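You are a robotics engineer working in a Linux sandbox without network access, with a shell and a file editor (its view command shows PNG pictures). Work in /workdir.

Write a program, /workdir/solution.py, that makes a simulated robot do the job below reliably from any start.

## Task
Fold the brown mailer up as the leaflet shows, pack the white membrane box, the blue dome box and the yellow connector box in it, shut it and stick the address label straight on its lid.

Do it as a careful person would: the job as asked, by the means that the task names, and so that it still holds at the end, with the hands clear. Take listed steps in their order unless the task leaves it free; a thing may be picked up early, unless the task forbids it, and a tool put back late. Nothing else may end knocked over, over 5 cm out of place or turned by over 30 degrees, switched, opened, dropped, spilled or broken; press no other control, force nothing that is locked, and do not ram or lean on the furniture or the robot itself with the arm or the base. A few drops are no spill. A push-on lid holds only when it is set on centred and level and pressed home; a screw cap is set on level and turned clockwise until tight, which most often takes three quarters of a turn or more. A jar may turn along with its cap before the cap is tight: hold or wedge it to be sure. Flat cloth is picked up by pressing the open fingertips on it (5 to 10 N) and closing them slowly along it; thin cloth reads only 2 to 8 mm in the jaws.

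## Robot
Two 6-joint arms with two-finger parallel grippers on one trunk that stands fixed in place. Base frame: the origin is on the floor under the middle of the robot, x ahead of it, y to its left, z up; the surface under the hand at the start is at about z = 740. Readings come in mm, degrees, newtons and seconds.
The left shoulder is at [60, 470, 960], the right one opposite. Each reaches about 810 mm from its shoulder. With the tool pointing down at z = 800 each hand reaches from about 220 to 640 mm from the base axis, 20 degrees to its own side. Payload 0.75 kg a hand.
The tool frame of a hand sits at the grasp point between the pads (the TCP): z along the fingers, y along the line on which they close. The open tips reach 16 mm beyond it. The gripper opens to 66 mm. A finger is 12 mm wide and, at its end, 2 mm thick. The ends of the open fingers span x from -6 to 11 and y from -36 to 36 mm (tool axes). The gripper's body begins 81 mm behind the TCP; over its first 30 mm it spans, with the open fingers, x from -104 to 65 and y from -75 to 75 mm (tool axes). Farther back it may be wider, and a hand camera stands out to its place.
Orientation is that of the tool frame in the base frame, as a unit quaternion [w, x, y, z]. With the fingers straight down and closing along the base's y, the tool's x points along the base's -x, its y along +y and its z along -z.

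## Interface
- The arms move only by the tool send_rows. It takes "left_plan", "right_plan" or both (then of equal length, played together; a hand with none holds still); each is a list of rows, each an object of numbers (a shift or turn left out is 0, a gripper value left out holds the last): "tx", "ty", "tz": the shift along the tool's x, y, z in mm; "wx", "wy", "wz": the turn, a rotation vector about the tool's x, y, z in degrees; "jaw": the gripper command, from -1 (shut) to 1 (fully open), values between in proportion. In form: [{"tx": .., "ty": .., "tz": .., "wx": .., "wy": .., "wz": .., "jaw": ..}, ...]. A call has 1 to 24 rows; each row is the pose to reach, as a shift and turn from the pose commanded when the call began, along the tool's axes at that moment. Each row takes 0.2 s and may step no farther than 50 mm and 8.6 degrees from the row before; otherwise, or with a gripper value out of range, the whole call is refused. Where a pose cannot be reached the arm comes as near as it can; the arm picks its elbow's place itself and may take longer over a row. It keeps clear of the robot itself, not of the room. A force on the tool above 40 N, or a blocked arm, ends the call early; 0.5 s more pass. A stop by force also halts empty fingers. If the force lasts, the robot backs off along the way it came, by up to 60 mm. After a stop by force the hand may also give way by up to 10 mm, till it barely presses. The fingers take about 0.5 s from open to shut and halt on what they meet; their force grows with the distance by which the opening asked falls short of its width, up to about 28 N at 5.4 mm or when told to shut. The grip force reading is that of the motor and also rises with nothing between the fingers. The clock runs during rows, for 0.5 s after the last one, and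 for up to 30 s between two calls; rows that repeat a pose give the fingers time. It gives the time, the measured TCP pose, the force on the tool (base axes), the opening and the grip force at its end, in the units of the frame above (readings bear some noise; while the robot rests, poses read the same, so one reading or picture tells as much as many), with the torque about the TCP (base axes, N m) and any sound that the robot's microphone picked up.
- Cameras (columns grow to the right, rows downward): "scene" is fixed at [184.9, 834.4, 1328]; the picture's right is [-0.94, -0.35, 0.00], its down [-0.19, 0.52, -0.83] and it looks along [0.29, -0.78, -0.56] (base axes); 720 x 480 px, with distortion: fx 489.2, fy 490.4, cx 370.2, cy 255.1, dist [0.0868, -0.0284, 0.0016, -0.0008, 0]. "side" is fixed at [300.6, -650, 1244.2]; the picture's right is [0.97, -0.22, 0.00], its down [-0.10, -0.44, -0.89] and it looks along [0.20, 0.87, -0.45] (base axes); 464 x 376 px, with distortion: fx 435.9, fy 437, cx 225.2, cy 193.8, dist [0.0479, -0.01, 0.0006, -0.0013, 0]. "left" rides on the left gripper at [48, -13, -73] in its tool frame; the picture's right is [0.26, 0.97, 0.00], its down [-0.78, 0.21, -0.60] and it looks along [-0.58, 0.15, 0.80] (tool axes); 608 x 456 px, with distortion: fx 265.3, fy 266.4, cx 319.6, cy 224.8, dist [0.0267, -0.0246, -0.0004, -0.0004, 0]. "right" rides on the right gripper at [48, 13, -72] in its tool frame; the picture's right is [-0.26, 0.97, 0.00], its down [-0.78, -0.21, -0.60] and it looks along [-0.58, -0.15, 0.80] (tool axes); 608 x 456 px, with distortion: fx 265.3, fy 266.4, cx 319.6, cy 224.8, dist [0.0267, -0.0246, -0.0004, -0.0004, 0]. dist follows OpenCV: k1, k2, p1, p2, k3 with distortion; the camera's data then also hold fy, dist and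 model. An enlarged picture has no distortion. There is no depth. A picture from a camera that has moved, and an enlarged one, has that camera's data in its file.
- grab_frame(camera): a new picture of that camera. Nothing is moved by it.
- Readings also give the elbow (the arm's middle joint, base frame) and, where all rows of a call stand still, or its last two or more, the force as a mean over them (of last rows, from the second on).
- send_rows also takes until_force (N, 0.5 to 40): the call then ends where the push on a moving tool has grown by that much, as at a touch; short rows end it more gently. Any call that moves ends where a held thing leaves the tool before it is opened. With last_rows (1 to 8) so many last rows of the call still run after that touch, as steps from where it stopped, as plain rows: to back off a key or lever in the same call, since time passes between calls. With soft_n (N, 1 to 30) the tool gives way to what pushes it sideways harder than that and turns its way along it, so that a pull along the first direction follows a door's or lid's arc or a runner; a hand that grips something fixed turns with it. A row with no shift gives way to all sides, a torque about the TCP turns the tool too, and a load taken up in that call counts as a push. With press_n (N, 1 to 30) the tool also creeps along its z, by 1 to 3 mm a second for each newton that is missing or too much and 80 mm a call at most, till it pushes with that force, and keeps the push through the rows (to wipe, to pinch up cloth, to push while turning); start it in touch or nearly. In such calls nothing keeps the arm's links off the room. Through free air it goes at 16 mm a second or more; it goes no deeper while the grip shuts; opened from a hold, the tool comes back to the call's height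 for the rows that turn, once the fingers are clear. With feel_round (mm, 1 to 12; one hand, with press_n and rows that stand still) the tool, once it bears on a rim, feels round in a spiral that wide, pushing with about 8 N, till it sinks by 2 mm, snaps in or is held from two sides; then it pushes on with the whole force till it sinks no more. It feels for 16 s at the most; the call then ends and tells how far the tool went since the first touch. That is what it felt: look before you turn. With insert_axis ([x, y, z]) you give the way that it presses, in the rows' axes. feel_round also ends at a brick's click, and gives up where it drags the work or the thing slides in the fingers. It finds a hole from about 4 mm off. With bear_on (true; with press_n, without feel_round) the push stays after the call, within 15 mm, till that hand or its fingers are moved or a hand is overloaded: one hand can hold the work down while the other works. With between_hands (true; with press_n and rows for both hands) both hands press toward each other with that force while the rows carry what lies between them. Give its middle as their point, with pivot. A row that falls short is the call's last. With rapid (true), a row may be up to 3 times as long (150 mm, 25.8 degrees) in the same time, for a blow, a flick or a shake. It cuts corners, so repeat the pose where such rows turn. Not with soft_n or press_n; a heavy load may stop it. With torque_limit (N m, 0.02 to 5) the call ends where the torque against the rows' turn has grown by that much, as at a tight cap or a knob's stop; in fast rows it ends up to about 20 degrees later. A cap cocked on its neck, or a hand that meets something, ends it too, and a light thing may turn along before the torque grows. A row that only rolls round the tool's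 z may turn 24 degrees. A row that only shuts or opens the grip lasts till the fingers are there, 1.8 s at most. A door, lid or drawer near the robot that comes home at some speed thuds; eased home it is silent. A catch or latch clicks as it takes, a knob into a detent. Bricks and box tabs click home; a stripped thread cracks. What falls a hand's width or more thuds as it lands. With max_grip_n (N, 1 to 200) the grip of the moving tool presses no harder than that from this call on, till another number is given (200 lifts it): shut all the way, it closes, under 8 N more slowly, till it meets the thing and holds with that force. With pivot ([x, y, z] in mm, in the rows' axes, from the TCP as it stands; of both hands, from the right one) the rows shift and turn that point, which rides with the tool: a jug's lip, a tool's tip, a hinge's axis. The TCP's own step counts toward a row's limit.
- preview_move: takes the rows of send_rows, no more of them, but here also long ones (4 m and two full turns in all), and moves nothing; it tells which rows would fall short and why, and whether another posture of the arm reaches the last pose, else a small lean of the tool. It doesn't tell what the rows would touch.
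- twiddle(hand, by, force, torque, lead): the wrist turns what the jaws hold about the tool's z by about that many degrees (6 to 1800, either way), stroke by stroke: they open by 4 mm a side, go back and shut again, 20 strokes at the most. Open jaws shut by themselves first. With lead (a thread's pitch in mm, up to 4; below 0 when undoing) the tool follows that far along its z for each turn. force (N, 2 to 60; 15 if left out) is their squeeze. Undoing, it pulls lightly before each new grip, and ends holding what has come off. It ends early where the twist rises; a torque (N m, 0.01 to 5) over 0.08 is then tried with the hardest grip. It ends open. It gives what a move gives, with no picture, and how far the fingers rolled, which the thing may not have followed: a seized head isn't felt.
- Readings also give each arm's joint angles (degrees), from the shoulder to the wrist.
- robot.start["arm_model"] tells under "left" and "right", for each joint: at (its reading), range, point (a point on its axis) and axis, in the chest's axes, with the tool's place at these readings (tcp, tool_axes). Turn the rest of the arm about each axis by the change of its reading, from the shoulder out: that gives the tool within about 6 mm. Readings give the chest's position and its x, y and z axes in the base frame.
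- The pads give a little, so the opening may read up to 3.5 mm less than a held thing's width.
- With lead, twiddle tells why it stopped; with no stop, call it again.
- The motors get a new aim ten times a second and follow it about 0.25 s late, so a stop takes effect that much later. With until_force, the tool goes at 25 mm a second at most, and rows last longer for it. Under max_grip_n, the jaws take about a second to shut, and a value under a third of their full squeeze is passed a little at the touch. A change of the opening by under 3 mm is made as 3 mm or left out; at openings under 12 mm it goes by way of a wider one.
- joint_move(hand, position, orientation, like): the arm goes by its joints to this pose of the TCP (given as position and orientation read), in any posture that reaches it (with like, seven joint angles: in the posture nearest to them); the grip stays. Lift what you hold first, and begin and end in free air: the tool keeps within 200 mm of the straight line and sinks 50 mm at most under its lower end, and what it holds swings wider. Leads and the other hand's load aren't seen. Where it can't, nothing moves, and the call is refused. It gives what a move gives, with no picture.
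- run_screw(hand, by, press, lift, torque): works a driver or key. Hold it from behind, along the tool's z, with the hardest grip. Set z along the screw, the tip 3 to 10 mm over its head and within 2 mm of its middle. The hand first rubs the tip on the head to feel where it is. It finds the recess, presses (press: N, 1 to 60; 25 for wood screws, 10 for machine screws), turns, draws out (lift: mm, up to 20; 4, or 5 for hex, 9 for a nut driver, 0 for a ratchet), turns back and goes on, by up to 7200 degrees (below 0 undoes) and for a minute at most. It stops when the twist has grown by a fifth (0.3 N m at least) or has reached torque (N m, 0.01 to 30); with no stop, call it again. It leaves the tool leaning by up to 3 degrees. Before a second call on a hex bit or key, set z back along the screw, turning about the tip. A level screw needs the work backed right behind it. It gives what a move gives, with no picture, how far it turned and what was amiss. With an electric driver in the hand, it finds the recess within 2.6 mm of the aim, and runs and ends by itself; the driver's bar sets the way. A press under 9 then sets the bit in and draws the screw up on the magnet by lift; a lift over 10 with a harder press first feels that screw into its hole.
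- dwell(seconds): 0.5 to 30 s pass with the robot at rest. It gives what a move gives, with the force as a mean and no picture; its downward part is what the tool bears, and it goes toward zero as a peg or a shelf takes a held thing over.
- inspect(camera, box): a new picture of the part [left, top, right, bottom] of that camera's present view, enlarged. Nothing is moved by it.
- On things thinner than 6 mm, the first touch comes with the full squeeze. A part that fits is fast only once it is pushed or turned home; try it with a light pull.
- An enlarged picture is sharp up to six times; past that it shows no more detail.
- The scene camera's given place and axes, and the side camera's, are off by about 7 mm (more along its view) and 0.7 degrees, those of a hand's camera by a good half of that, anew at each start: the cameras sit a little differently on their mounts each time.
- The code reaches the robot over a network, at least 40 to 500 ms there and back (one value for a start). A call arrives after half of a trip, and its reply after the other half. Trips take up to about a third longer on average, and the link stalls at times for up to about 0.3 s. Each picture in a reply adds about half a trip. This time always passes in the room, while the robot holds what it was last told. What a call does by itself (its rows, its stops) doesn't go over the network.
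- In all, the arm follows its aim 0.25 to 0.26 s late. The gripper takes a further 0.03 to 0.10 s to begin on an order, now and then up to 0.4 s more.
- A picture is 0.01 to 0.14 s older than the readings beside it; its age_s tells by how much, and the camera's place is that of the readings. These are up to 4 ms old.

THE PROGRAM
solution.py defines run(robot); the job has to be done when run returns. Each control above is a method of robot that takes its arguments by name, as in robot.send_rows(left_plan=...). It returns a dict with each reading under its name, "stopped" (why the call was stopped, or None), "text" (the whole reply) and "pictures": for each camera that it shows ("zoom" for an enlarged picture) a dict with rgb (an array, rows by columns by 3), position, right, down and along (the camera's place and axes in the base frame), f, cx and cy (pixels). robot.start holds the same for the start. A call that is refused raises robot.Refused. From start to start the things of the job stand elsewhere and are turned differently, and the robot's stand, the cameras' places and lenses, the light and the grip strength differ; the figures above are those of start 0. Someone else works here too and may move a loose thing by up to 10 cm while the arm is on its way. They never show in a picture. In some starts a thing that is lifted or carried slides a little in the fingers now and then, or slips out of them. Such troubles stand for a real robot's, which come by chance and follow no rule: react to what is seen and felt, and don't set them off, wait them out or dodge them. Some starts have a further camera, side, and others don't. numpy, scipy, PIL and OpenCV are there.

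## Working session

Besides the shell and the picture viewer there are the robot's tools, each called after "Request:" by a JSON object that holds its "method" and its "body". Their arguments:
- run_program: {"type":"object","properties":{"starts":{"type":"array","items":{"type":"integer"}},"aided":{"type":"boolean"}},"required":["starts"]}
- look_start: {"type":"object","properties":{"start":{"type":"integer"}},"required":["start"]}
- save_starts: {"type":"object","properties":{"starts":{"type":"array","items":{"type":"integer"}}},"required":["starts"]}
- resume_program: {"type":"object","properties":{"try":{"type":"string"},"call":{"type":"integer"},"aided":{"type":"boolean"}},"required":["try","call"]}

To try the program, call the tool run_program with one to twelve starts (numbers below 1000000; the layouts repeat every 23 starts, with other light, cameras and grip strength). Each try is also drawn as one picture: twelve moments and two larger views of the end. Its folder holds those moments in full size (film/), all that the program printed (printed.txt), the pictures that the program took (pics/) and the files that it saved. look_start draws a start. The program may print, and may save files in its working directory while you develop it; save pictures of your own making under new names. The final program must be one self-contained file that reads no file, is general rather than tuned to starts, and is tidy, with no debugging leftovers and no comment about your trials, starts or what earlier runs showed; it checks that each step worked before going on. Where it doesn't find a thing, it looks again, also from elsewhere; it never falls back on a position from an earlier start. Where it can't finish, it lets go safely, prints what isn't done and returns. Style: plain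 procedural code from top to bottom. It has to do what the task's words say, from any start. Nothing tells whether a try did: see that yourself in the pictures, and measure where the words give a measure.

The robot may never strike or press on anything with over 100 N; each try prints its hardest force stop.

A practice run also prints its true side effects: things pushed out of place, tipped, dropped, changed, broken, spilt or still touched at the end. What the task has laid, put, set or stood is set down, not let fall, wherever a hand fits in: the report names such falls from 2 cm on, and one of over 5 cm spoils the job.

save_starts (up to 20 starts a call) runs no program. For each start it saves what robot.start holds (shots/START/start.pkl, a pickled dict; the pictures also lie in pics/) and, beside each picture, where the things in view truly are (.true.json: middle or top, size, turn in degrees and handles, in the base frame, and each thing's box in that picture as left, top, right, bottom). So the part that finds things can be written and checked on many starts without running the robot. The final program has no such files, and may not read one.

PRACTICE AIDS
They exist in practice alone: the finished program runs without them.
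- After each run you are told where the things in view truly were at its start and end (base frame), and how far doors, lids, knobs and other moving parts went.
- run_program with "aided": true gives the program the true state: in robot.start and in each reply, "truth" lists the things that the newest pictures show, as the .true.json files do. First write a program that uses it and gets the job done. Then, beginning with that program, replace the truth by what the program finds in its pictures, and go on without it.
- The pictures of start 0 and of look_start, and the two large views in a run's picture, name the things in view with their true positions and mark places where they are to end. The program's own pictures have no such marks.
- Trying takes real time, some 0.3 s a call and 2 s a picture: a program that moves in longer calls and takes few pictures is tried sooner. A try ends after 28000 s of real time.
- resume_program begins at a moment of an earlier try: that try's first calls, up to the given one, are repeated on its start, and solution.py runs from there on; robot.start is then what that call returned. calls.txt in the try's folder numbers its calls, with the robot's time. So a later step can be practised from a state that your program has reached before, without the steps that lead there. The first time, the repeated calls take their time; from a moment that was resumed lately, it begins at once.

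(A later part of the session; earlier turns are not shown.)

```bash
cd /workdir; sed -n 380,640p src/3_job.py
```

```text
    if S['angles']['back'] < 75:
        raise Trouble('the back wall springs back')


def front_hold(h, height, tilt=-8):
    return astride((-55 if h == LEFT else 45, -48.5, -90, 49), 0, height, tilt, 0, .25 * SIDE[h])


def let_go(h):
    S['holder'] = None
    stay(h, 1, push=SLACK)
    step(h, [up(S['goal'][h], z) for z in (4, 8)], jaw=30)
    rise(h, 100)


def peer(h):
    swing(h, at(h, (210, -20, 150), (.8, 0, 1), -X), jaw=66)


def front_wall():
    """Stand the front wall up and hold the mailer down by it."""
    edge = (-55, -48.5, -90, 49)
    swing(LEFT, astride(edge, 10, 150, -3, 64, -.25), jaw=64)
    seize('front', edge, -.25)
    S[MAILER] = flat(364, 132, -90)
    move(LEFT, front_hold(LEFT, 6), speed=100)
    move(LEFT, front_hold(LEFT, 5), push=-15 * Z)
    S['holder'] = LEFT
    peer(RIGHT)
    look({'front': 80})


def change_hands():
    """Pass the front wall to the right hand."""
    swing(RIGHT, front_hold(RIGHT, 150), jaw=66)
    look()
    move(RIGHT, front_hold(RIGHT, 70), jaw=40)
    move(RIGHT, front_hold(RIGHT, 6), speed=120)
    pinch(RIGHT, 'front wall')
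    let_go(LEFT)
    move(LEFT, at(LEFT, (170, -60, 150), (.2, -.1, 1), Y))
    S[MAILER] = flat(380, 40, -79)
    move(RIGHT, front_hold(RIGHT, 6), speed=100)
    move(RIGHT, front_hold(RIGHT, 5), push=-15 * Z)
    S['holder'] = RIGHT
    peer(LEFT)
    look()


def steady_for(h):
    """Have the other hand hold the front wall while this one works on its side."""
    if not S['holder']:
        swing(RIGHT, at(RIGHT, (200, 30, 130), (.42, 0, 1), -X))
        front_wall()
    if S['holder'] == h:
        change_hands()


# ---------------------------------------------------------------- the sides

def fold_ear(h, wall):
    """Sweep an ear inward, with shut fingers, almost flat against its wall."""
    s, name = (1 if wall == 'back' else -1), f'{h} {wall} ear'
    start = int(np.clip(S['angles'].get(name, 0), -45, 40))

    def hand(p, k=0):
        if wall == 'front':
            return at(h, p, (.15, -.05 - .2 * k, 1), X)
        return at(h, p, (.82 + k * (.14 if h == LEFT else -.25), .05 - .44 * k, 1), toward(160 + 30 * min(k, 1)))

    def folded(angle):
        return {wall: 84 + 2 * s, f'right {wall} ear': angle, name: angle}

    def behind(angle):
        p = spot(f'right {wall} ear', folded(angle), (122, s * 70, -7))
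        p += np.interp(angle, (-40, 20), (1, 0)) * np.array((3, 13 * s, 0))
        return hand(p, np.interp(angle, (0, 80, 110, 168), (0, 1, 1, 1.3)))

    def push(angle):
        return force(*1.3 * frames(folded(angle))[name][:3, 2])

    y = s * max(62 - 44 * sin(start), 76)
    move(h, hand((150, y, 80)), hand((135, y, 20)), behind(min(start, 0) - 8), jaw=0, speed=120)
    S['angles'][name] = 90
    move(h, *map(behind, range(start, 61, 20)), push=push(60), speed=60)
    move(h, *map(behind, (80, 100, 120, 149 + 19 * s)), push=push(130), speed=60)
    wait(2.5)
    move(h, behind(110), up(behind(95), 45), push=SLACK)


def fold_ears(h):
    steady_for(h)
    for wall, body, jaw in (('back', (.7, 0, 1), -X), ('front', (.25, -.1, 1), X)):
        name = f'{h} {wall} ear'
        for _ in range(4):
            before = S['angles'].get(name, 0)
            if before > 62:
                break
            swing(h, at(h, (170, -20, 110), body, jaw), jaw=0)
            fold_ear(h, wall)
            move(h, at(h, (170, -10, 110), body, jaw))
            stay(h, jaw=66)
            look({name: before}, {name: 55})
        else:
            raise Trouble(f'the {name} does not stay in')


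def crease_side(h):
    """Break the creases of a side wall, the one at its top most of all."""
    def hand(outer, top, inner, out, off=0):
        angles = {f'{h} outer': outer, f'{h} top': top, f'{h} inner': inner}
        return on(h, f'{h} inner', angles, (149 + out, -8, off), (1, -.2, 0), -Z)

    steady_for(h)
    inward, deep = force(-SIDE[h], 0, 0), -10.5 - SIDE[h]
    T = at(h, (203, -8, 4), (.2, -.2, 1), X, 33)
    swing(h, up(T, 90), jaw=66, grip=200)
    move(h, T)
    move(h, hand(0, 0, 82, 10), jaw=0, speed=18)
    if opening(h) < 1:
        raise Trouble(f'the {h} hand missed the side flap')
    move(h, hand(20, 0, 65, 12), hand(45, 0, 42, 12), hand(70, 0, 18, 12), hand(86, 0, 0, 12),
         speed=50, push=1.5 * inward)
    move(h, hand(76, 0, 0, 12, -34), jaw=50, push=SLACK, speed=60)
    move(h, hand(76, 0, 0, deep, -34), speed=50)
    move(h, hand(76, 0, 0, deep, -10), hand(80, 0, 0, deep), jaw=14, speed=40, push=inward)
    pinch(h, 'side wall')
    move(h, hand(72, 15, 0, -9.8), hand(60, 30, 0, -8.8), hand(40, 56, 0, -6.8), speed=50, push=-2 * inward - 2 * Z)
    move(h, hand(25, 74, 0, -5.8), hand(12, 88, 0, -4.8), hand(4, 97, 0, -3.8), speed=50, push=-3 * Z)
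    wait(3)
    move(h, hand(30, 68, 0, -4), hand(55, 42, 0, -4), hand(86, 12, 0, -4), speed=70, push=1.5 * inward)
    wait(2)
    S['angles'].update({f'{h} outer': 48, f'{h} top': 40, f'{h} inner': 15})
    move(h, hand(70, 22, 0, -4), hand(48, 40, 0, -4), push=SLACK, speed=80)
    move(h, hand(48, 40, 0, 2, 3), jaw=40, speed=20)
    move(h, hand(48, 40, 0, 70, 3))


def right_walls():
    """Nudge the back wall upright by its lid, and turn the front wall upright."""
    def hand(*p):
        return at(LEFT, p, (.4, -.2, 1), X)

    def behind(angle):
        return hand(*spot('back', {'back': angle}, (65, 220, -7)))

    swing(LEFT, hand(130, 0, 215), jaw=0)
    move(LEFT, hand(120, 115, 215), hand(65, 115, 205), behind(70))
    move(LEFT, behind(78), behind(85), behind(91), speed=120)
    move(LEFT, hand(65, 70, 215), hand(150, 0, 215))
    move(RIGHT, pose(S['goal'][RIGHT][:3, 3], front_hold(RIGHT, 5, 1)[:3, :3]))
    S['angles'].update(back=89, front=89)


def lock_side(h):
    """Roll a side wall over the ears between the open fingers, then squeeze it and push its tab home."""
    def fork(outer, inner, k=1):
        d = np.subtract(outer, inner)
        middle = np.add(outer, inner) / 2
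        return at(h, (middle[0], -8 * k, middle[1]), (-d[1] / norm(d), -.08 - .16 * k, d[0] / norm(d)), (d[0], 0, d[1]))

    def squeeze(height, width=10):
        return fork((95, height), (95 - width, height))

    creases, clicks = [f'{h} {name}' for name in ('outer', 'top', 'inner')], S['clicks']
    for _ in range(3):
        swing(h, fork((183, 122), (173, 125), 0), jaw=10, grip=200)
        look()
        move(h, fork((183, 52), (173, 55), 0), fork((148, 52), (138, 55), 0), speed=100)
        for outer, inner, k in (((148, 32), (102, 53), 0), ((118, 36), (72, 58), 0), ((96, 38), (58, 54), .2),
                                ((96, 35), (63, 46), .6), ((96, 33), (70, 38), 1), ((96, 33), (77, 35), 1)):
            width = norm(np.subtract(outer, inner))
            move(h, fork(outer, inner, k), jaw=width, push=force(-SIDE[h], 0, 0), speed=30, turn=25)
        move(h, squeeze(19, 27), jaw=27, speed=25)
        step(h, [squeeze(20, 22), squeeze(22, 17), squeeze(24, 13), squeeze(25), squeeze(26)], jaw=9, push=SLACK)
        stay(h, 3, jaw=0)
        step(h, [squeeze(z) for z in (26, 24, 22)], jaw=0, push=-24 * Z)
        step(h, [squeeze(z) for z in (21, 19.5, 18)], jaw=0, push=-27 * Z)
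        step(h, [tip(h)] * 2, jaw=0, push=SLACK)
        stay(h, 1, jaw=40)
        S['angles'].update(dict.fromkeys(creases, 90))
        rise(h, 100, jaw=66)
        look(dict(zip(creases, (55, 50, 60))))
        upright = S['angles'][f'{h} outer'] > 78
        if upright and S['clicks'] == clicks:  # the tab rests on the rim of its slot
            bear(h, at(h, (86, -8, 54), (0, -.4, 1), -Y), 28)
            wait(1)
            lift_off(h)
            move(h, at(h, (170, -20, 130), (0, -.4, 1), -Y))
        if upright and S['clicks'] > clicks:
            return
    raise Trouble(f'the {h} side wall does not lock')


def clamp(h, y=-28):
    """Hold the mailer down by a locked side wall."""
    if S['holder'] == h:
        return
    swing(h, at(h, (100, y - 5, 125), (0, -.3, 1), X), jaw=36, grip=200)
    look()
    T = at(h, (90, y, 36), (0, -.3, 1), X)
    move(h, up(T, 45), T, speed=120)
    pinch(h, 'side wall')
    stay(h, push=-15 * Z)
    S['holder'] = h


def unclamp(h):
    S['holder'] = None
    stay(h, 1, push=SLACK)
    stay(h, jaw=36)
    rise(h, 80)


def bring(h, x, y, yaw=-90):
    """Move the clamped mailer to where the other hand can work on it."""
    stay(h, 1, push=SLACK)
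    T, S[MAILER] = flat(x, y, yaw) @ inv(S[MAILER]) @ S['goal'][h], flat(x, y, yaw)
    move(h, T, speed=80)
    stay(h, 1, push=-15 * Z)


def left_side():
    steady_for(LEFT)
    right_walls()
    lock_side(LEFT)
    let_go(RIGHT)


def right_side():
    swing(RIGHT, at(RIGHT, (170, -20, 150), (.2, -.1, 1), X))
    clamp(LEFT, -20)
    bring(LEFT, 366, 103)
    lock_side(RIGHT)


# ---------------------------------------------------------------- the lid

def beside(h):
    return at(h, (150, 0, 170), (.2, 0, 1), -Y)


def stand_by():
    swing(RIGHT, at(RIGHT, (205, -40, 150), (0, -.3, 1), X), jaw=66)


def fold_wing(h):
    """Twist a wing of the lid inward, then crimp it flat on the lid so that it springs back square."""
    name = f'{h} wing'

    def held(angle):
        return on(h, name, {**lid, name: angle}, (107, 155, 0), (.27, 1, 0))

    def crimp(x, inside, outside=12):
        return on(h, 'lid', lid, (x, 156, (inside - outside) / 2), (1, 1, 0))

    S['angles'].setdefault(name, 0)
    for _ in range(4):
        swing(h, at(h, (70, -30, 180), (.2, -.15, 1), X), jaw=36)
        look({name: 0}, {name: 55})
        lid, angle = {key: S['angles'][key] for key in ('back', 'lid')}, S['angles'][name]
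```

```bash
cd /workdir; cat dev/batch.py | head -120; cat dev/ed.py; cat dev/s.sh; cat tmp/k2.py
```

```text
import sys
sys.path.insert(0,'/workdir/dev')
from harness import *
def run(robot):
    H['limit']=1100
    go(robot)
"tiny editor for src/*.py:  from ed import *; rep(a,b); done()"
import glob,os
F={f:open(f).read() for f in sorted(glob.glob('/workdir/src/[0-9]*.py'))}
def rep(a,b):
    n=sum(s.count(a) for s in F.values()); assert n==1,(n,a)
    for f in F: F[f]=F[f].replace(a,b)
def fun(name,text):
    "replace a whole top-level function"
    import re
    for f,s in F.items():
        m=re.search(r'^def %s\(.*?(?=\n\n\n|\Z)'%name,s,re.S|re.M)
        if m: F[f]=s[:m.start()]+text.strip('\n')+s[m.end():] if text else s[:m.start()]+s[m.end():].lstrip('\n'); return
    raise KeyError(name)
def done():
    for f,s in F.items(): open(f,'w').write(s)
    os.system('bash /workdir/dev/make.sh')
# summary of the last (or given) run: troubles, lost looks, last step
cd /workdir; n=${1:-$(ls runs | tail -1 | cut -d_ -f1)}; for d in runs/${n}_*; do echo "## ${d#runs/} $(grep '^==' $d/out.txt | tail -1 | cut -c4-) / $(tail -1 $d/out.txt)"; grep -E "TROUBLE|LOST|FAIL|GAVE" $d/out.txt | cut -c1-150 | head -${2:-7}; done
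from offline import *
import harness
def test(views,h,tag,truth=None):
    c=[f'{h} {n}' for n in('outer','top','inner')]; S['angles'].update(zip(c,(47,38,18))); H['fits']=[]
    ok=harness._track(views,[dict(zip(c,(45,3,22))),dict(zip(c,(45,20,20)))])
    print(tag,ok,*['%.2f/%d %s'%(f['share'],f['hits'],f0([f['angles'][k] for k in c])) for f in H['fits'][:3]],'=> sum %.0f'%sum(S['angles'][k] for k in c),truth and [truth.get(k) for k in c],sep=' | ')
P=Pics('121_start92'); st=load('/workdir/runs/122_start92/states.pkl')[-1]['S']
for k in('offset','mount','bloom','grey','angles',MAILER): S[k]=st[k]
print(inv(S[MAILER])@front_hold(RIGHT,150))
S['reply'].update(left_gripper_width=2,right_gripper_width=66); P.place([f for f in P.F if '367_' in f][0])
V=[P.view('366_'),P.view('367_')]; test(V,RIGHT,'bad92')
for d in sorted(glob.glob('/workdir/runs/12[02]_*')+glob.glob('/workdir/runs/112_*')):
    V=[r for r in load(d+'/views.pkl') if r['where'].startswith('change_hands')]
    views=[view_of(d,r) for r in V[:2]]; test(views,RIGHT,d[-4:],{**V[0]['truth']['angles'],**V[1]['truth']['angles']})
```

```bash
cd /workdir; cat dev/harness.py; cat dev/dry4.py; sed -n 1,110p src/3_job.py
```

```text
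"development wrapper round main.py: logs against the truth, keeps views and states"
import sys,pickle,copy,traceback,time,os
sys.path[:0]=['/workdir','/workdir/dev']
import main
from main import *
np.set_printoptions(suppress=True,precision=1,linewidth=220,floatmode='fixed')
cv2.setNumThreads(1)
H=dict(n=0,truth={},seen={},level=1,t=0)
def log(*a): print(*a,file=H.get('out'),flush=True)
def f0(v,f='%.0f'): return ','.join(f%x for x in v)
def snapshot(): return copy.deepcopy({k:(v if k!='reply' else {a:b for a,b in v.items() if a!='pictures'}) for k,v in S.items() if k not in('robot','views')})
def where():
    skip=('play','step','move','swing','run','snap','<listcomp>','<lambda>','wait','<module>')
    return '>'.join(f'{f.name}:{f.lineno}' for f in [f for f in traceback.extract_stack() if f.filename.endswith('main.py') and f.name not in skip][-2:])
NAMES={'brown mailer':MAILER,'white membrane box':WHITE,'blue dome box':BLUE,'yellow connector box':YELLOW,'address label':LABEL}
def panel(n):
    n=n[len('brown mailer '):]
    for a,b in (('wall top','top'),(' wall',''),('lid wing','wing'),(' flap','')): n=n.replace(a,b)
    return n
def digest(truth):
    D={'angles':{}}
    for t in truth or []:
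        if t['name'] in NAMES: D[NAMES[t['name']]]=(*t['centre'],t['yaw'],t['tilt'])
        elif t['name'].startswith('brown mailer') and 'now' in t: D['angles'][panel(t['name'])]=t['now']
    return D
def short(n): return ''.join(w[0] for w in n.split()) if ' ' in n else n
class Proxy:
    def __init__(s,robot): s.robot=robot; s.start=robot.start; s.Refused=robot.Refused
    def __getattr__(s,name):
        def call(**k):
            if name=='preview_move':
                r=s.robot.preview_move(**k); H['n']+=1; log('#%d preview'%H['n'],r['text'][:200].replace('\n',' ')); return r
            r=getattr(s.robot,name)(**k); H['n']+=1; H['t']=r.get('t',H['t']); D=digest(r.get('truth')); H['truth']=D
            pickle.dump((H['n'],{a:b for a,b in r.items() if a not in('pictures','text','arm_model')}),H['replies']); H['replies'].flush()
            if name in('grab_frame','inspect'):
                shot={a:b for a,b in list(r['pictures'].values())[0].items() if a!='rgb'}
                pickle.dump(dict(n=H['n'],hand=k['camera'],shot=shot,reply={a:b for a,b in r.items() if a!='pictures'},S=snapshot(),truth=D,where=where()),H['views']); H['views'].flush()
                cv2.imwrite('v%03d.png'%H['n'],np.uint8(list(r['pictures'].values())[0]['rgb'])[:,:,::-1],[cv2.IMWRITE_PNG_COMPRESSION,1])
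                return r
            extra=[re.sub(r'stopped: stopped in row (\d+) .(.).*?: the (held|force)(.*? at \d+ N)?.*',lambda m:'STOP %s%s %s%s'%(m[2],m[1],m[3],(m[4] or '')[-5:]),f'{a}: {str(v)[:100]}') for a,v in r.items() if not a.startswith(('stopped in','left_','right_','chest','left joints','right joints','stops so')) and a not in('t','text','pictures','truth','arm_model') and v]
            new={a:v for a,v in D['angles'].items() if abs(v-H['seen'].get(a,0))>1.5}; H['seen'].update(new)
            hs=[h for h in HANDS if h+'_plan' in k or k.get('hand')==h]; I=inv(S.get(MAILER,np.eye(4))); o=[]
            for h in hs:
                T=forward(h,np.delete(r[h+'_joint angles'],2)+S['offset'][h]); F=r[h+'_contact_force']
                o.append(f"{h[0]}{f0((I@T)[:3,3])} e{f0((I@T-I@S['goal'][h])[:3,3])} w{r[h+'_gripper_width']:.0f}/{r[h+'_grip_force']:.0f}"+(' F'+f0(F) if norm(F)>7 else ''))
            m=D.get(MAILER); ms=f0(m) if m and m!=H.get('m') else ''; H['m']=m or H.get('m')
            print('#%d %.0f'%(H['n'],H['t']),where(),*o,ms,*sorted('%s=%.0f'%(short(a),v) for a,v in new.items()),*extra,file=H['full'],flush=True)
            if extra: print('#%d'%H['n'],where().split('>')[-1],*extra,file=H['out'].f[0],flush=True)
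            return r
        return call
class Both:
    def __init__(s,*f): s.f=f
    def write(s,x): [f.write(x) for f in s.f]
    def flush(s): [f.flush() for f in s.f]
def errors(name,T):
    t=H['truth'].get(name)
    if not t: return '?'
    T=inv(S.get('bias',np.eye(4)))@T
    return f0([*(T[:2,3]-t[:2]),wrap(heading(T[:,0])-t[3],360 if name==MAILER else 180)],'%.1f')
def go(robot,first=0,last=None,resume=None,then=None,state=None):
    H['full']=open('full.txt','w'); H['out']=Both(open('out.txt','w'),H['full']); H['views']=open('views.pkl','wb'); keep=open('states.pkl','wb'); H['replies']=open('replies.pkl','wb')
    with suppress(KeyError): begin(Proxy(robot))
    if resume:
        import glob; A=[]
        for d in glob.glob(f'/workdir/runs/{resume}_*'): A+=load(d+'/states.pkl')
        a=min(A,key=lambda a:abs(a['t']-robot.start['t'])); S.update(a['S']); H['n']=a['n']; S['reply']=robot.start
        first=[s[0] for s in main.STEPS].index(a['next']); log('resumed',a['next'],a['t'],robot.start['t'])
    if state: S.update(state['S']); H['n']=state['n']; first=[s[0] for s in main.STEPS].index(state['next'])
    try:
        for i,(what,do,*args) in list(enumerate(main.STEPS))[first:]:
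            pickle.dump(dict(t=H['t'] or robot.start['t'],n=H['n'],next=what,S=snapshot()),keep); keep.flush()
            log('==',what,'#%d %.0fs cpu %.0f'%(H['n'],H['t'],time.process_time()))
            if what==last: break
            if carry_out(do,args): log('GAVE UP'); break
        else: main.stand_clear()
        if then: then()
    except Exception as e:
        log('FAIL',repr(e)[:300],*[f'{f.name}:{f.lineno}' for f in traceback.extract_tb(e.__traceback__) if f.filename.endswith(('main.py','harness.py','solution.py'))][1:])
    pickle.dump(dict(t=H['t'],n=H['n'],next=None,S=snapshot()),open('end.pkl','wb'))
    log('end #%d %.0fs cpu %.0f'%(H['n'],H['t'],time.process_time()))
def load(fn):
    f=open(fn,'rb'); A=[]
    while f.peek(1): A.append(pickle.load(f))
    return A
class Replay:
    def __init__(s,d,rec): s.d,s.rec=d,rec
    def grab_frame(s,camera):
        return {**s.rec['reply'],'pictures':{camera:{**s.rec['shot'],'rgb':cv2.imread('%s/v%03d.png'%(s.d,s.rec['n']))[:,:,::-1]}}}
def view_of(d,rec,**over):
    S.clear(); S.update(copy.deepcopy(rec['S'])); S.update(over); S['robot']=Replay(d,rec); H['truth']=rec['truth']; return snap(rec['hand'])
def paint(view,pairs=()):
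    im=np.clip(np.exp(view['log'])-10,0,255)[:,:,::-1].astype(np.uint8).copy(); im[view['hidden']>0,0]=np.minimum(im[view['hidden']>0,0].astype(int)+70,255)
    for v in pairs:
        for e in v[2]: cv2.circle(im,tuple(np.int32(e*16).tolist()),20,(0,0,255),-1,cv2.LINE_AA,4)
    return im
def wire(im,view,name,T,angles={},colour=(0,255,0)):
    m=SHAPES[name]
    for n,F in frames(angles,name).items():
        P=apply(inv(eye(view))@T@F,[(x,y,m['thickness']) for x,y in m['panels'][n][3]])
        if P[:,2].min()>10: cv2.polylines(im,[np.int32(pixels(view,P)*16)],True,colour,1,cv2.LINE_AA,4)
    return im
def sheet(ims,cols=3,w=456,fn='/workdir/tmp/a.png'):
    ims=[cv2.resize(i,(w,w*i.shape[0]//i.shape[1]),interpolation=cv2.INTER_AREA) for i in ims]; ims+=[ims[0]*0]*(-len(ims)%cols)
    cv2.imwrite(fn,np.vstack([np.hstack(ims[i:i+cols]) for i in range(0,len(ims),cols)]))
_track,_fit,_locate,_snap,_search=main.track,main.fit,main.locate,main.snap,main.search
def fit_(*a,**k):
    f=_fit(*a,**k); H.setdefault('fits',[]).append(f); return f
def snap_(h):
    v=_snap(h); v['truth']=H['truth']; v['n']=H['n']; return v
def search_(*a,**k):
    r=_search(*a,**k); H['score']=r[1]; return r
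def t_count():
    S['nb']=S.get('nb',0)+1; return True
def merged(views):
    D={}; A={}
    for v in views: D.update(v['truth']); A.update(v['truth'].get('angles',{}))
    H['truth']={**D,'angles':A}; return H['truth']
def track_(views,guesses,*a,**k):
    H['fits']=[]; D=merged(views); before=errors(MAILER,S[MAILER]); ok=_track(views,guesses,*a,**k); f=next((f for f in H['fits'] if f['angles'] is S['angles']),H['fits'][-1])
    if ok and MAILER in D and 'prise' in where() and t_count(): t=D[MAILER]; S['bias']=mix(S.get('bias',np.eye(4)),S[MAILER]@inv(flat(t[0],t[1],t[3])),1/S['nb'])
    A=D['angles']; off={n:S['angles'].get(n,0)-v for n,v in A.items()}; names={n for g in guesses for n in g}
    log('#%d'%H['n'],where().split('>')[0],'LOOK' if ok else 'LOST','%.2f/%d'%(f['share'],f['hits']),'was',before,'is',errors(MAILER,S[MAILER]),
        *['%s=%s%s'%(short(n),'%.0f'%A[n] if n in A else '~%.0f'%S['angles'][n],'%+.0f'%off[n] if n in off else '') for n in sorted(names|{n for n in off if abs(off[n])>4})])
    if H.get('cheat') and MAILER in D:
        t=D[MAILER]; T=S.get('bias',np.eye(4))@flat(t[0],t[1],t[3])
        if span(T,S[MAILER],*((5,2.5) if 'bias' in S else (14,5)))>1: S[MAILER]=T; log('   CHEAT pose')
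        S['angles'].update({n:A[n] for n in off if abs(off[n])>10}); return True
    return ok
def locate_(name,views,*a,**k):
    H['fits']=[]; merged(views); ok=_locate(name,views,*a,**k); f=H['fits'][-1]
    log('#%d'%H['n'],where().split('>')[-1],name,'ok' if ok else 'LOST','%.2f %.2f/%d'%(H['score'],f['share'],f['hits']),f0([*f['pose'][:2,3],heading(f['pose'][:,0])]),errors(name,f['pose'])); return ok
main.track,main.fit,main.locate,main.snap,main.search=track_,fit_,locate_,snap_,search_; snap=snap_
_clear=main.stand_clear
def clear_():
    e=sys.exc_info()[1]
    if e: log('#%d TROUBLE'%H['n'],str(e)[:70],*[f'{f.name}:{f.lineno}' for f in traceback.extract_tb(e.__traceback__) if f.name not in('play','step','move','swing','carry_out')])
    if e and H['t']>H.get('limit',1e9): raise RuntimeError('time limit')
    _clear()
main.stand_clear=clear_

class Rerun:
    "answers from the record of an earlier try up to call `until`, then hands over to the robot"
    def __init__(s,robot,d,until):
        s.robot,s.d,s.until=robot,'/workdir/runs/'+d,until; s.start=robot.start; s.Refused=robot.Refused
        s.V={r['n']:r for r in load(s.d+'/views.pkl')}; s.R=dict(load(s.d+'/replies.pkl')) if os.path.exists(s.d+'/replies.pkl') else {}
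    def __getattr__(s,name):
        def call(**k):
            n=H['n']+1
            if n>s.until: return getattr(s.robot,name)(**k)
            if name=='grab_frame': return {**s.R.get(n,{}),**Replay(s.d,s.V[n]).grab_frame(**k)}
            if n==s.until: return s.start
            return {'text':'',**(s.R.get(n) or s.V[min(m for m in s.V if m>n)]['S']['reply'])}
        return call
def again(robot,d,until,last=None,then=None):
    a=[a for a in load(f'/workdir/runs/{d}/states.pkl') if a['n']<=until][-1]
    go(Rerun(robot,d,until),last=last,then=then,state=a)
"dry run of main.py on a perfect robot: clearances and limits only.  usage: dry2.py starts first last"
import sys,os,pickle,re,traceback
sys.path[:0]=['/workdir/dev','/workdir']; os.chdir('/workdir/tmp')
import geo,truths,main,stands
from main import *
SEEN={}
class Fake:
    Refused=OSError
    def __init__(self,s):
        self.s=s; self.start=pickle.load(open(f'/workdir/shots/{s}/start.pkl','rb')); self.on=False
        self.q={h:np.delete(self.start[h+'_joint angles'],2) for h in HANDS}; self.c={h:links(h,self.q[h])[2] for h in HANDS}; self.w={h:66 for h in HANDS}; self.t=0
    def rep(self):
        r={'t':self.t,'stopped':None,'text':''}
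        for h in HANDS:
            T=links(h,self.q[h])[2]; r[h+'_joint angles']=list(np.insert(self.q[h],2,0)); r[h+'_position']=T[:3,3]; r[h+'_orientation']=geo.quat(T[:3,:3]); r[h+'_gripper_width']=max(self.w[h],2.5); r[h+'_contact_force']=[0,0,0]; r[h+'_grip_force']=20
        return r
    def check(self,W):
        ln=tuple(f'{f.name}:{f.lineno}' for f in traceback.extract_stack() if 'main.py' in f.filename and f.name not in('play','step','move','swing','stay','rise'))[-2:]
        bad=[f'{w[0]} {w[2]}-{w[3]} {w[1]:.0f}' for w in W.values() if w[1]<(14 if w[2]=="joint" else 22 if w[3]=="platform" else 22)]
        key=lambda b:(ln,re.sub(r'\[.*','',b) if 'joint' in b else b.rsplit(' ',1)[0]); val=lambda b:float(b.split()[-1])
        bad=[b for b in bad if val(b)<SEEN.get(key(b),99)-5]; SEEN.update({key(b):val(b) for b in bad})
        if bad: print(self.s,'>'.join(ln),*[re.sub(r'\.? +',' ',b) for b in bad],sep=' | ')
    def joint_move(self,hand,position,orientation,**k):
        self.c[hand]=geo.read({'h_position':position,'h_orientation':orientation},'h'); self.q[hand]=inverse(hand,self.c[hand]@TIP,self.q[hand]); self.t+=1; return self.rep()
    def send_rows(self,**k):
        Hs=[h for h in HANDS if h+'_plan' in k]; c0=dict(self.c); W={}; n=len(k[Hs[0]+'_plan'])
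        for i in range(n):
            for h in Hs:
                r=k[h+'_plan'][i]; self.c[h]=c0[h]@pose([r['tx'],r['ty'],r['tz']],rot(r['wx'],r['wy'],r['wz']))
                q=inverse(h,self.c[h]@TIP,self.q[h]); q=q+sag(h,q)-give(h,q,S['push'][h]); self.q[h]=np.clip(self.q[h],q-FRICTION,q+FRICTION)
                if 'jaw' in r: self.w[h]=33*(r['jaw']+1)
            if self.on and (n-1-i)%2==0:
              for j,w in enumerate(geo.report(self.q,self.w,{**geo.card(S[MAILER],S['angles']),**self.extra})):
                if j not in W or w[1]<W[j][1]: W[j]=w
        self.check(W); self.t+=.2*n+.8; return self.rep()
    def dwell(self,seconds): self.t+=seconds; return {**self.rep(),'heard':'click'}
def locate(name,views,z,near=None):
    fr=sys._getframe(1)
    if fr.f_code.co_name=='pack': l=fr.f_locals; S[name]=S[MAILER]@pose((l['x']-30*(l['_']==0),l['y'],0))
    elif near is not None: S[name]=near
    return True
main.locate=locate; main.look=lambda *a,**k:None; main.snap=lambda h:None; main.holds=lambda n:True
_prise=main.prise
def look(*g,**k):
    if traceback.extract_stack()[-3].name=="prise": n=list(g[0])[0]; S['angles'][n]+=18 if S['angles'][n]<33 else 0
main.look=lambda *g:(look(*g),[None])[1]
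main.fit=lambda v,n,T,*a:dict(share=1,pose=T)
main.possible=lambda h,G:min(geo.report({h:inverse(h,T)},{h:26})[0][1] for T in G)>12
_r=main.reach_for_label
def rfl():
    w,k=_r(); print('slant',round(np.degrees(np.arccos(abs(w[2][2,1])))),k,end=' '); return w,k
main.reach_for_label=rfl
FEED=geo.hull(geo.box((-60,60),(0,119),(-75,0)),40)
for s in eval(sys.argv[1]):
    f=Fake(s); begin(f); T=truths.truth(s)
    for n,m in {'brown mailer':MAILER,'white membrane box':WHITE,'blue dome box':BLUE,'yellow connector box':YELLOW,'address label':LABEL}.items(): S[m]=flat(*T[n]['centre'][:2],T[n]['yaw'],815 if m==LABEL else 740)
    S['bare']=(abs(MAP-(480,30))<(230,490)).all(-1); f.extra={'feeder':(FEED,S[LABEL]),'shelf':(geo.hull(geo.box((stands.FRONT[s%23]+248,900),(-900,stands.EDGE[s%23]-26),(0,1500)),600),np.eye(4))}
    for i,(what,do,*a) in enumerate(STEPS[:int(sys.argv[3])]):
        if i==0: continue
        f.on=i>=int(sys.argv[2]); do(*a)
        if i==1 and f.on: print(s,'parked',[S[n][:2,3].round().tolist() for n in BOXES])
    print(s,'time',round(f.t))
# ---------------------------------------------------------------- small moves

X, Y, Z = np.eye(3)
SLACK = np.zeros(3)


def at(h, p, body, jaw, aside=0):
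    """A hand's pose, given in the mailer's frame."""
    return S[MAILER] @ tool(h, p, body, jaw, aside)


def on(h, panel, angles, p, body, jaw=Z, aside=0):
    """A hand's pose, given from the middle of the card in the flat blank and folded along with a panel."""
    return S[MAILER] @ frames(angles)[panel] @ pose(1.5 * Z) @ tool(h, p, body, jaw, aside)


def spot(panel, angles, p):
    return apply(frames(angles)[panel], p + 1.5 * Z)


def force(x, y, z):
    return S[MAILER][:3, :3] @ (x, y, z)


def stay(h, rows=2, **how):
    step(h, [S['goal'][h]] * rows, **how)


def rise(h, height, **how):
    move(h, up(S['goal'][h], height), **how)


def bear(h, T, newtons, jaw=0):
    """Come down on a spot and bear on it."""
    swing(h, up(T, 70), up(T, 8), jaw=jaw, grip=200)
    move(h, T, speed=20)
    step(h, [tip(h)], push=-newtons * Z)


def lift_off(h):
    step(h, [up(S['goal'][h], z) for z in (2, 8)], push=SLACK)
    rise(h, 62)


def leaning(p):
    """A pose of the left hand at p, leaning as little as its reach and the robot's trunk allow."""
    inward = unit((SHOULDER[LEFT] - p) * (1, 1, 0))
    poses = [tool(RIGHT, p, k * inward + (max(300 - p[0], 0) / 250, .15, 1), Y) for k in np.arange(0, .7, .05)]
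    return next((T for T in poses if norm(reach(LEFT, T)) < 520), poses[-1])


def slide(start, end, newtons):
    """Bear on a thing and, if it is still there, draw it over the table."""
    path = [leaning(p) for p in np.linspace(start, end, 5)]
    bear(LEFT, path[0], newtons)
    if tip(LEFT)[2, 3] > start[2] - 8:
        move(LEFT, *path, speed=90, push=3.3 * unit(end - start) - newtons * Z)
    lift_off(LEFT)


def pinch(h, what):
    stay(h, 3, jaw=0, grip=200)
    if opening(h) < 1:
        raise Trouble(f'the {h} hand missed the {what}')


# ---------------------------------------------------------------- clearing the table

ROOM = flat(382, 175, 0)  # the middle of the room in which the blank is turned


def from_shoulder(p):
    return norm(p[..., :2] - SHOULDER[LEFT][:2], axis=-1)


def handy(p, margin=0):
    """Whether a box at p is within the left hand's reach, with room for a finger between it and the mailer."""
    from_mailer = norm(p[..., :2] - S[MAILER][:2, 3], axis=-1)
    return (from_shoulder(p) < 572 - margin) & (p[..., 0] > 275 + margin) & (from_mailer > 150 + margin)


def grasp(T):
    """The left hand's pose on a box."""
    return pose(T[:3, 3] + 6 * Z, rot(z=wrap(heading(T[:, 0]) + 45, 180) - 45) @ rot(y=180))


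def holds(name):
    return abs(opening(LEFT) - SHAPES[name]['width']) < 5


def approach(name):
    """Bring the left hand over a box and see it from there."""
    for _ in range(4):
        before = S[name]
        p = before[:3, 3]
        swing(LEFT, up(grasp(before), 85) if handy(p) else vantage(LEFT, p, 0, 60 * (p[0] > 350), 260), jaw=66)
        if not locate(name, [snap(LEFT)], TABLE, before):
            rise(LEFT, 150)
            find(name, TABLE)
        elif norm((S[name] - before)[:, 3]) < 15:
            return
    raise Trouble(f'the {name} does not stay in its place')


def clearance(name):
    """For each cell of the map, how far it is from all but this box and the bare table."""
    return distance_from(~S['bare'] + sum(footprint(other) for other in (MAILER, *BOXES) if other != name))


def footprint(name):
```

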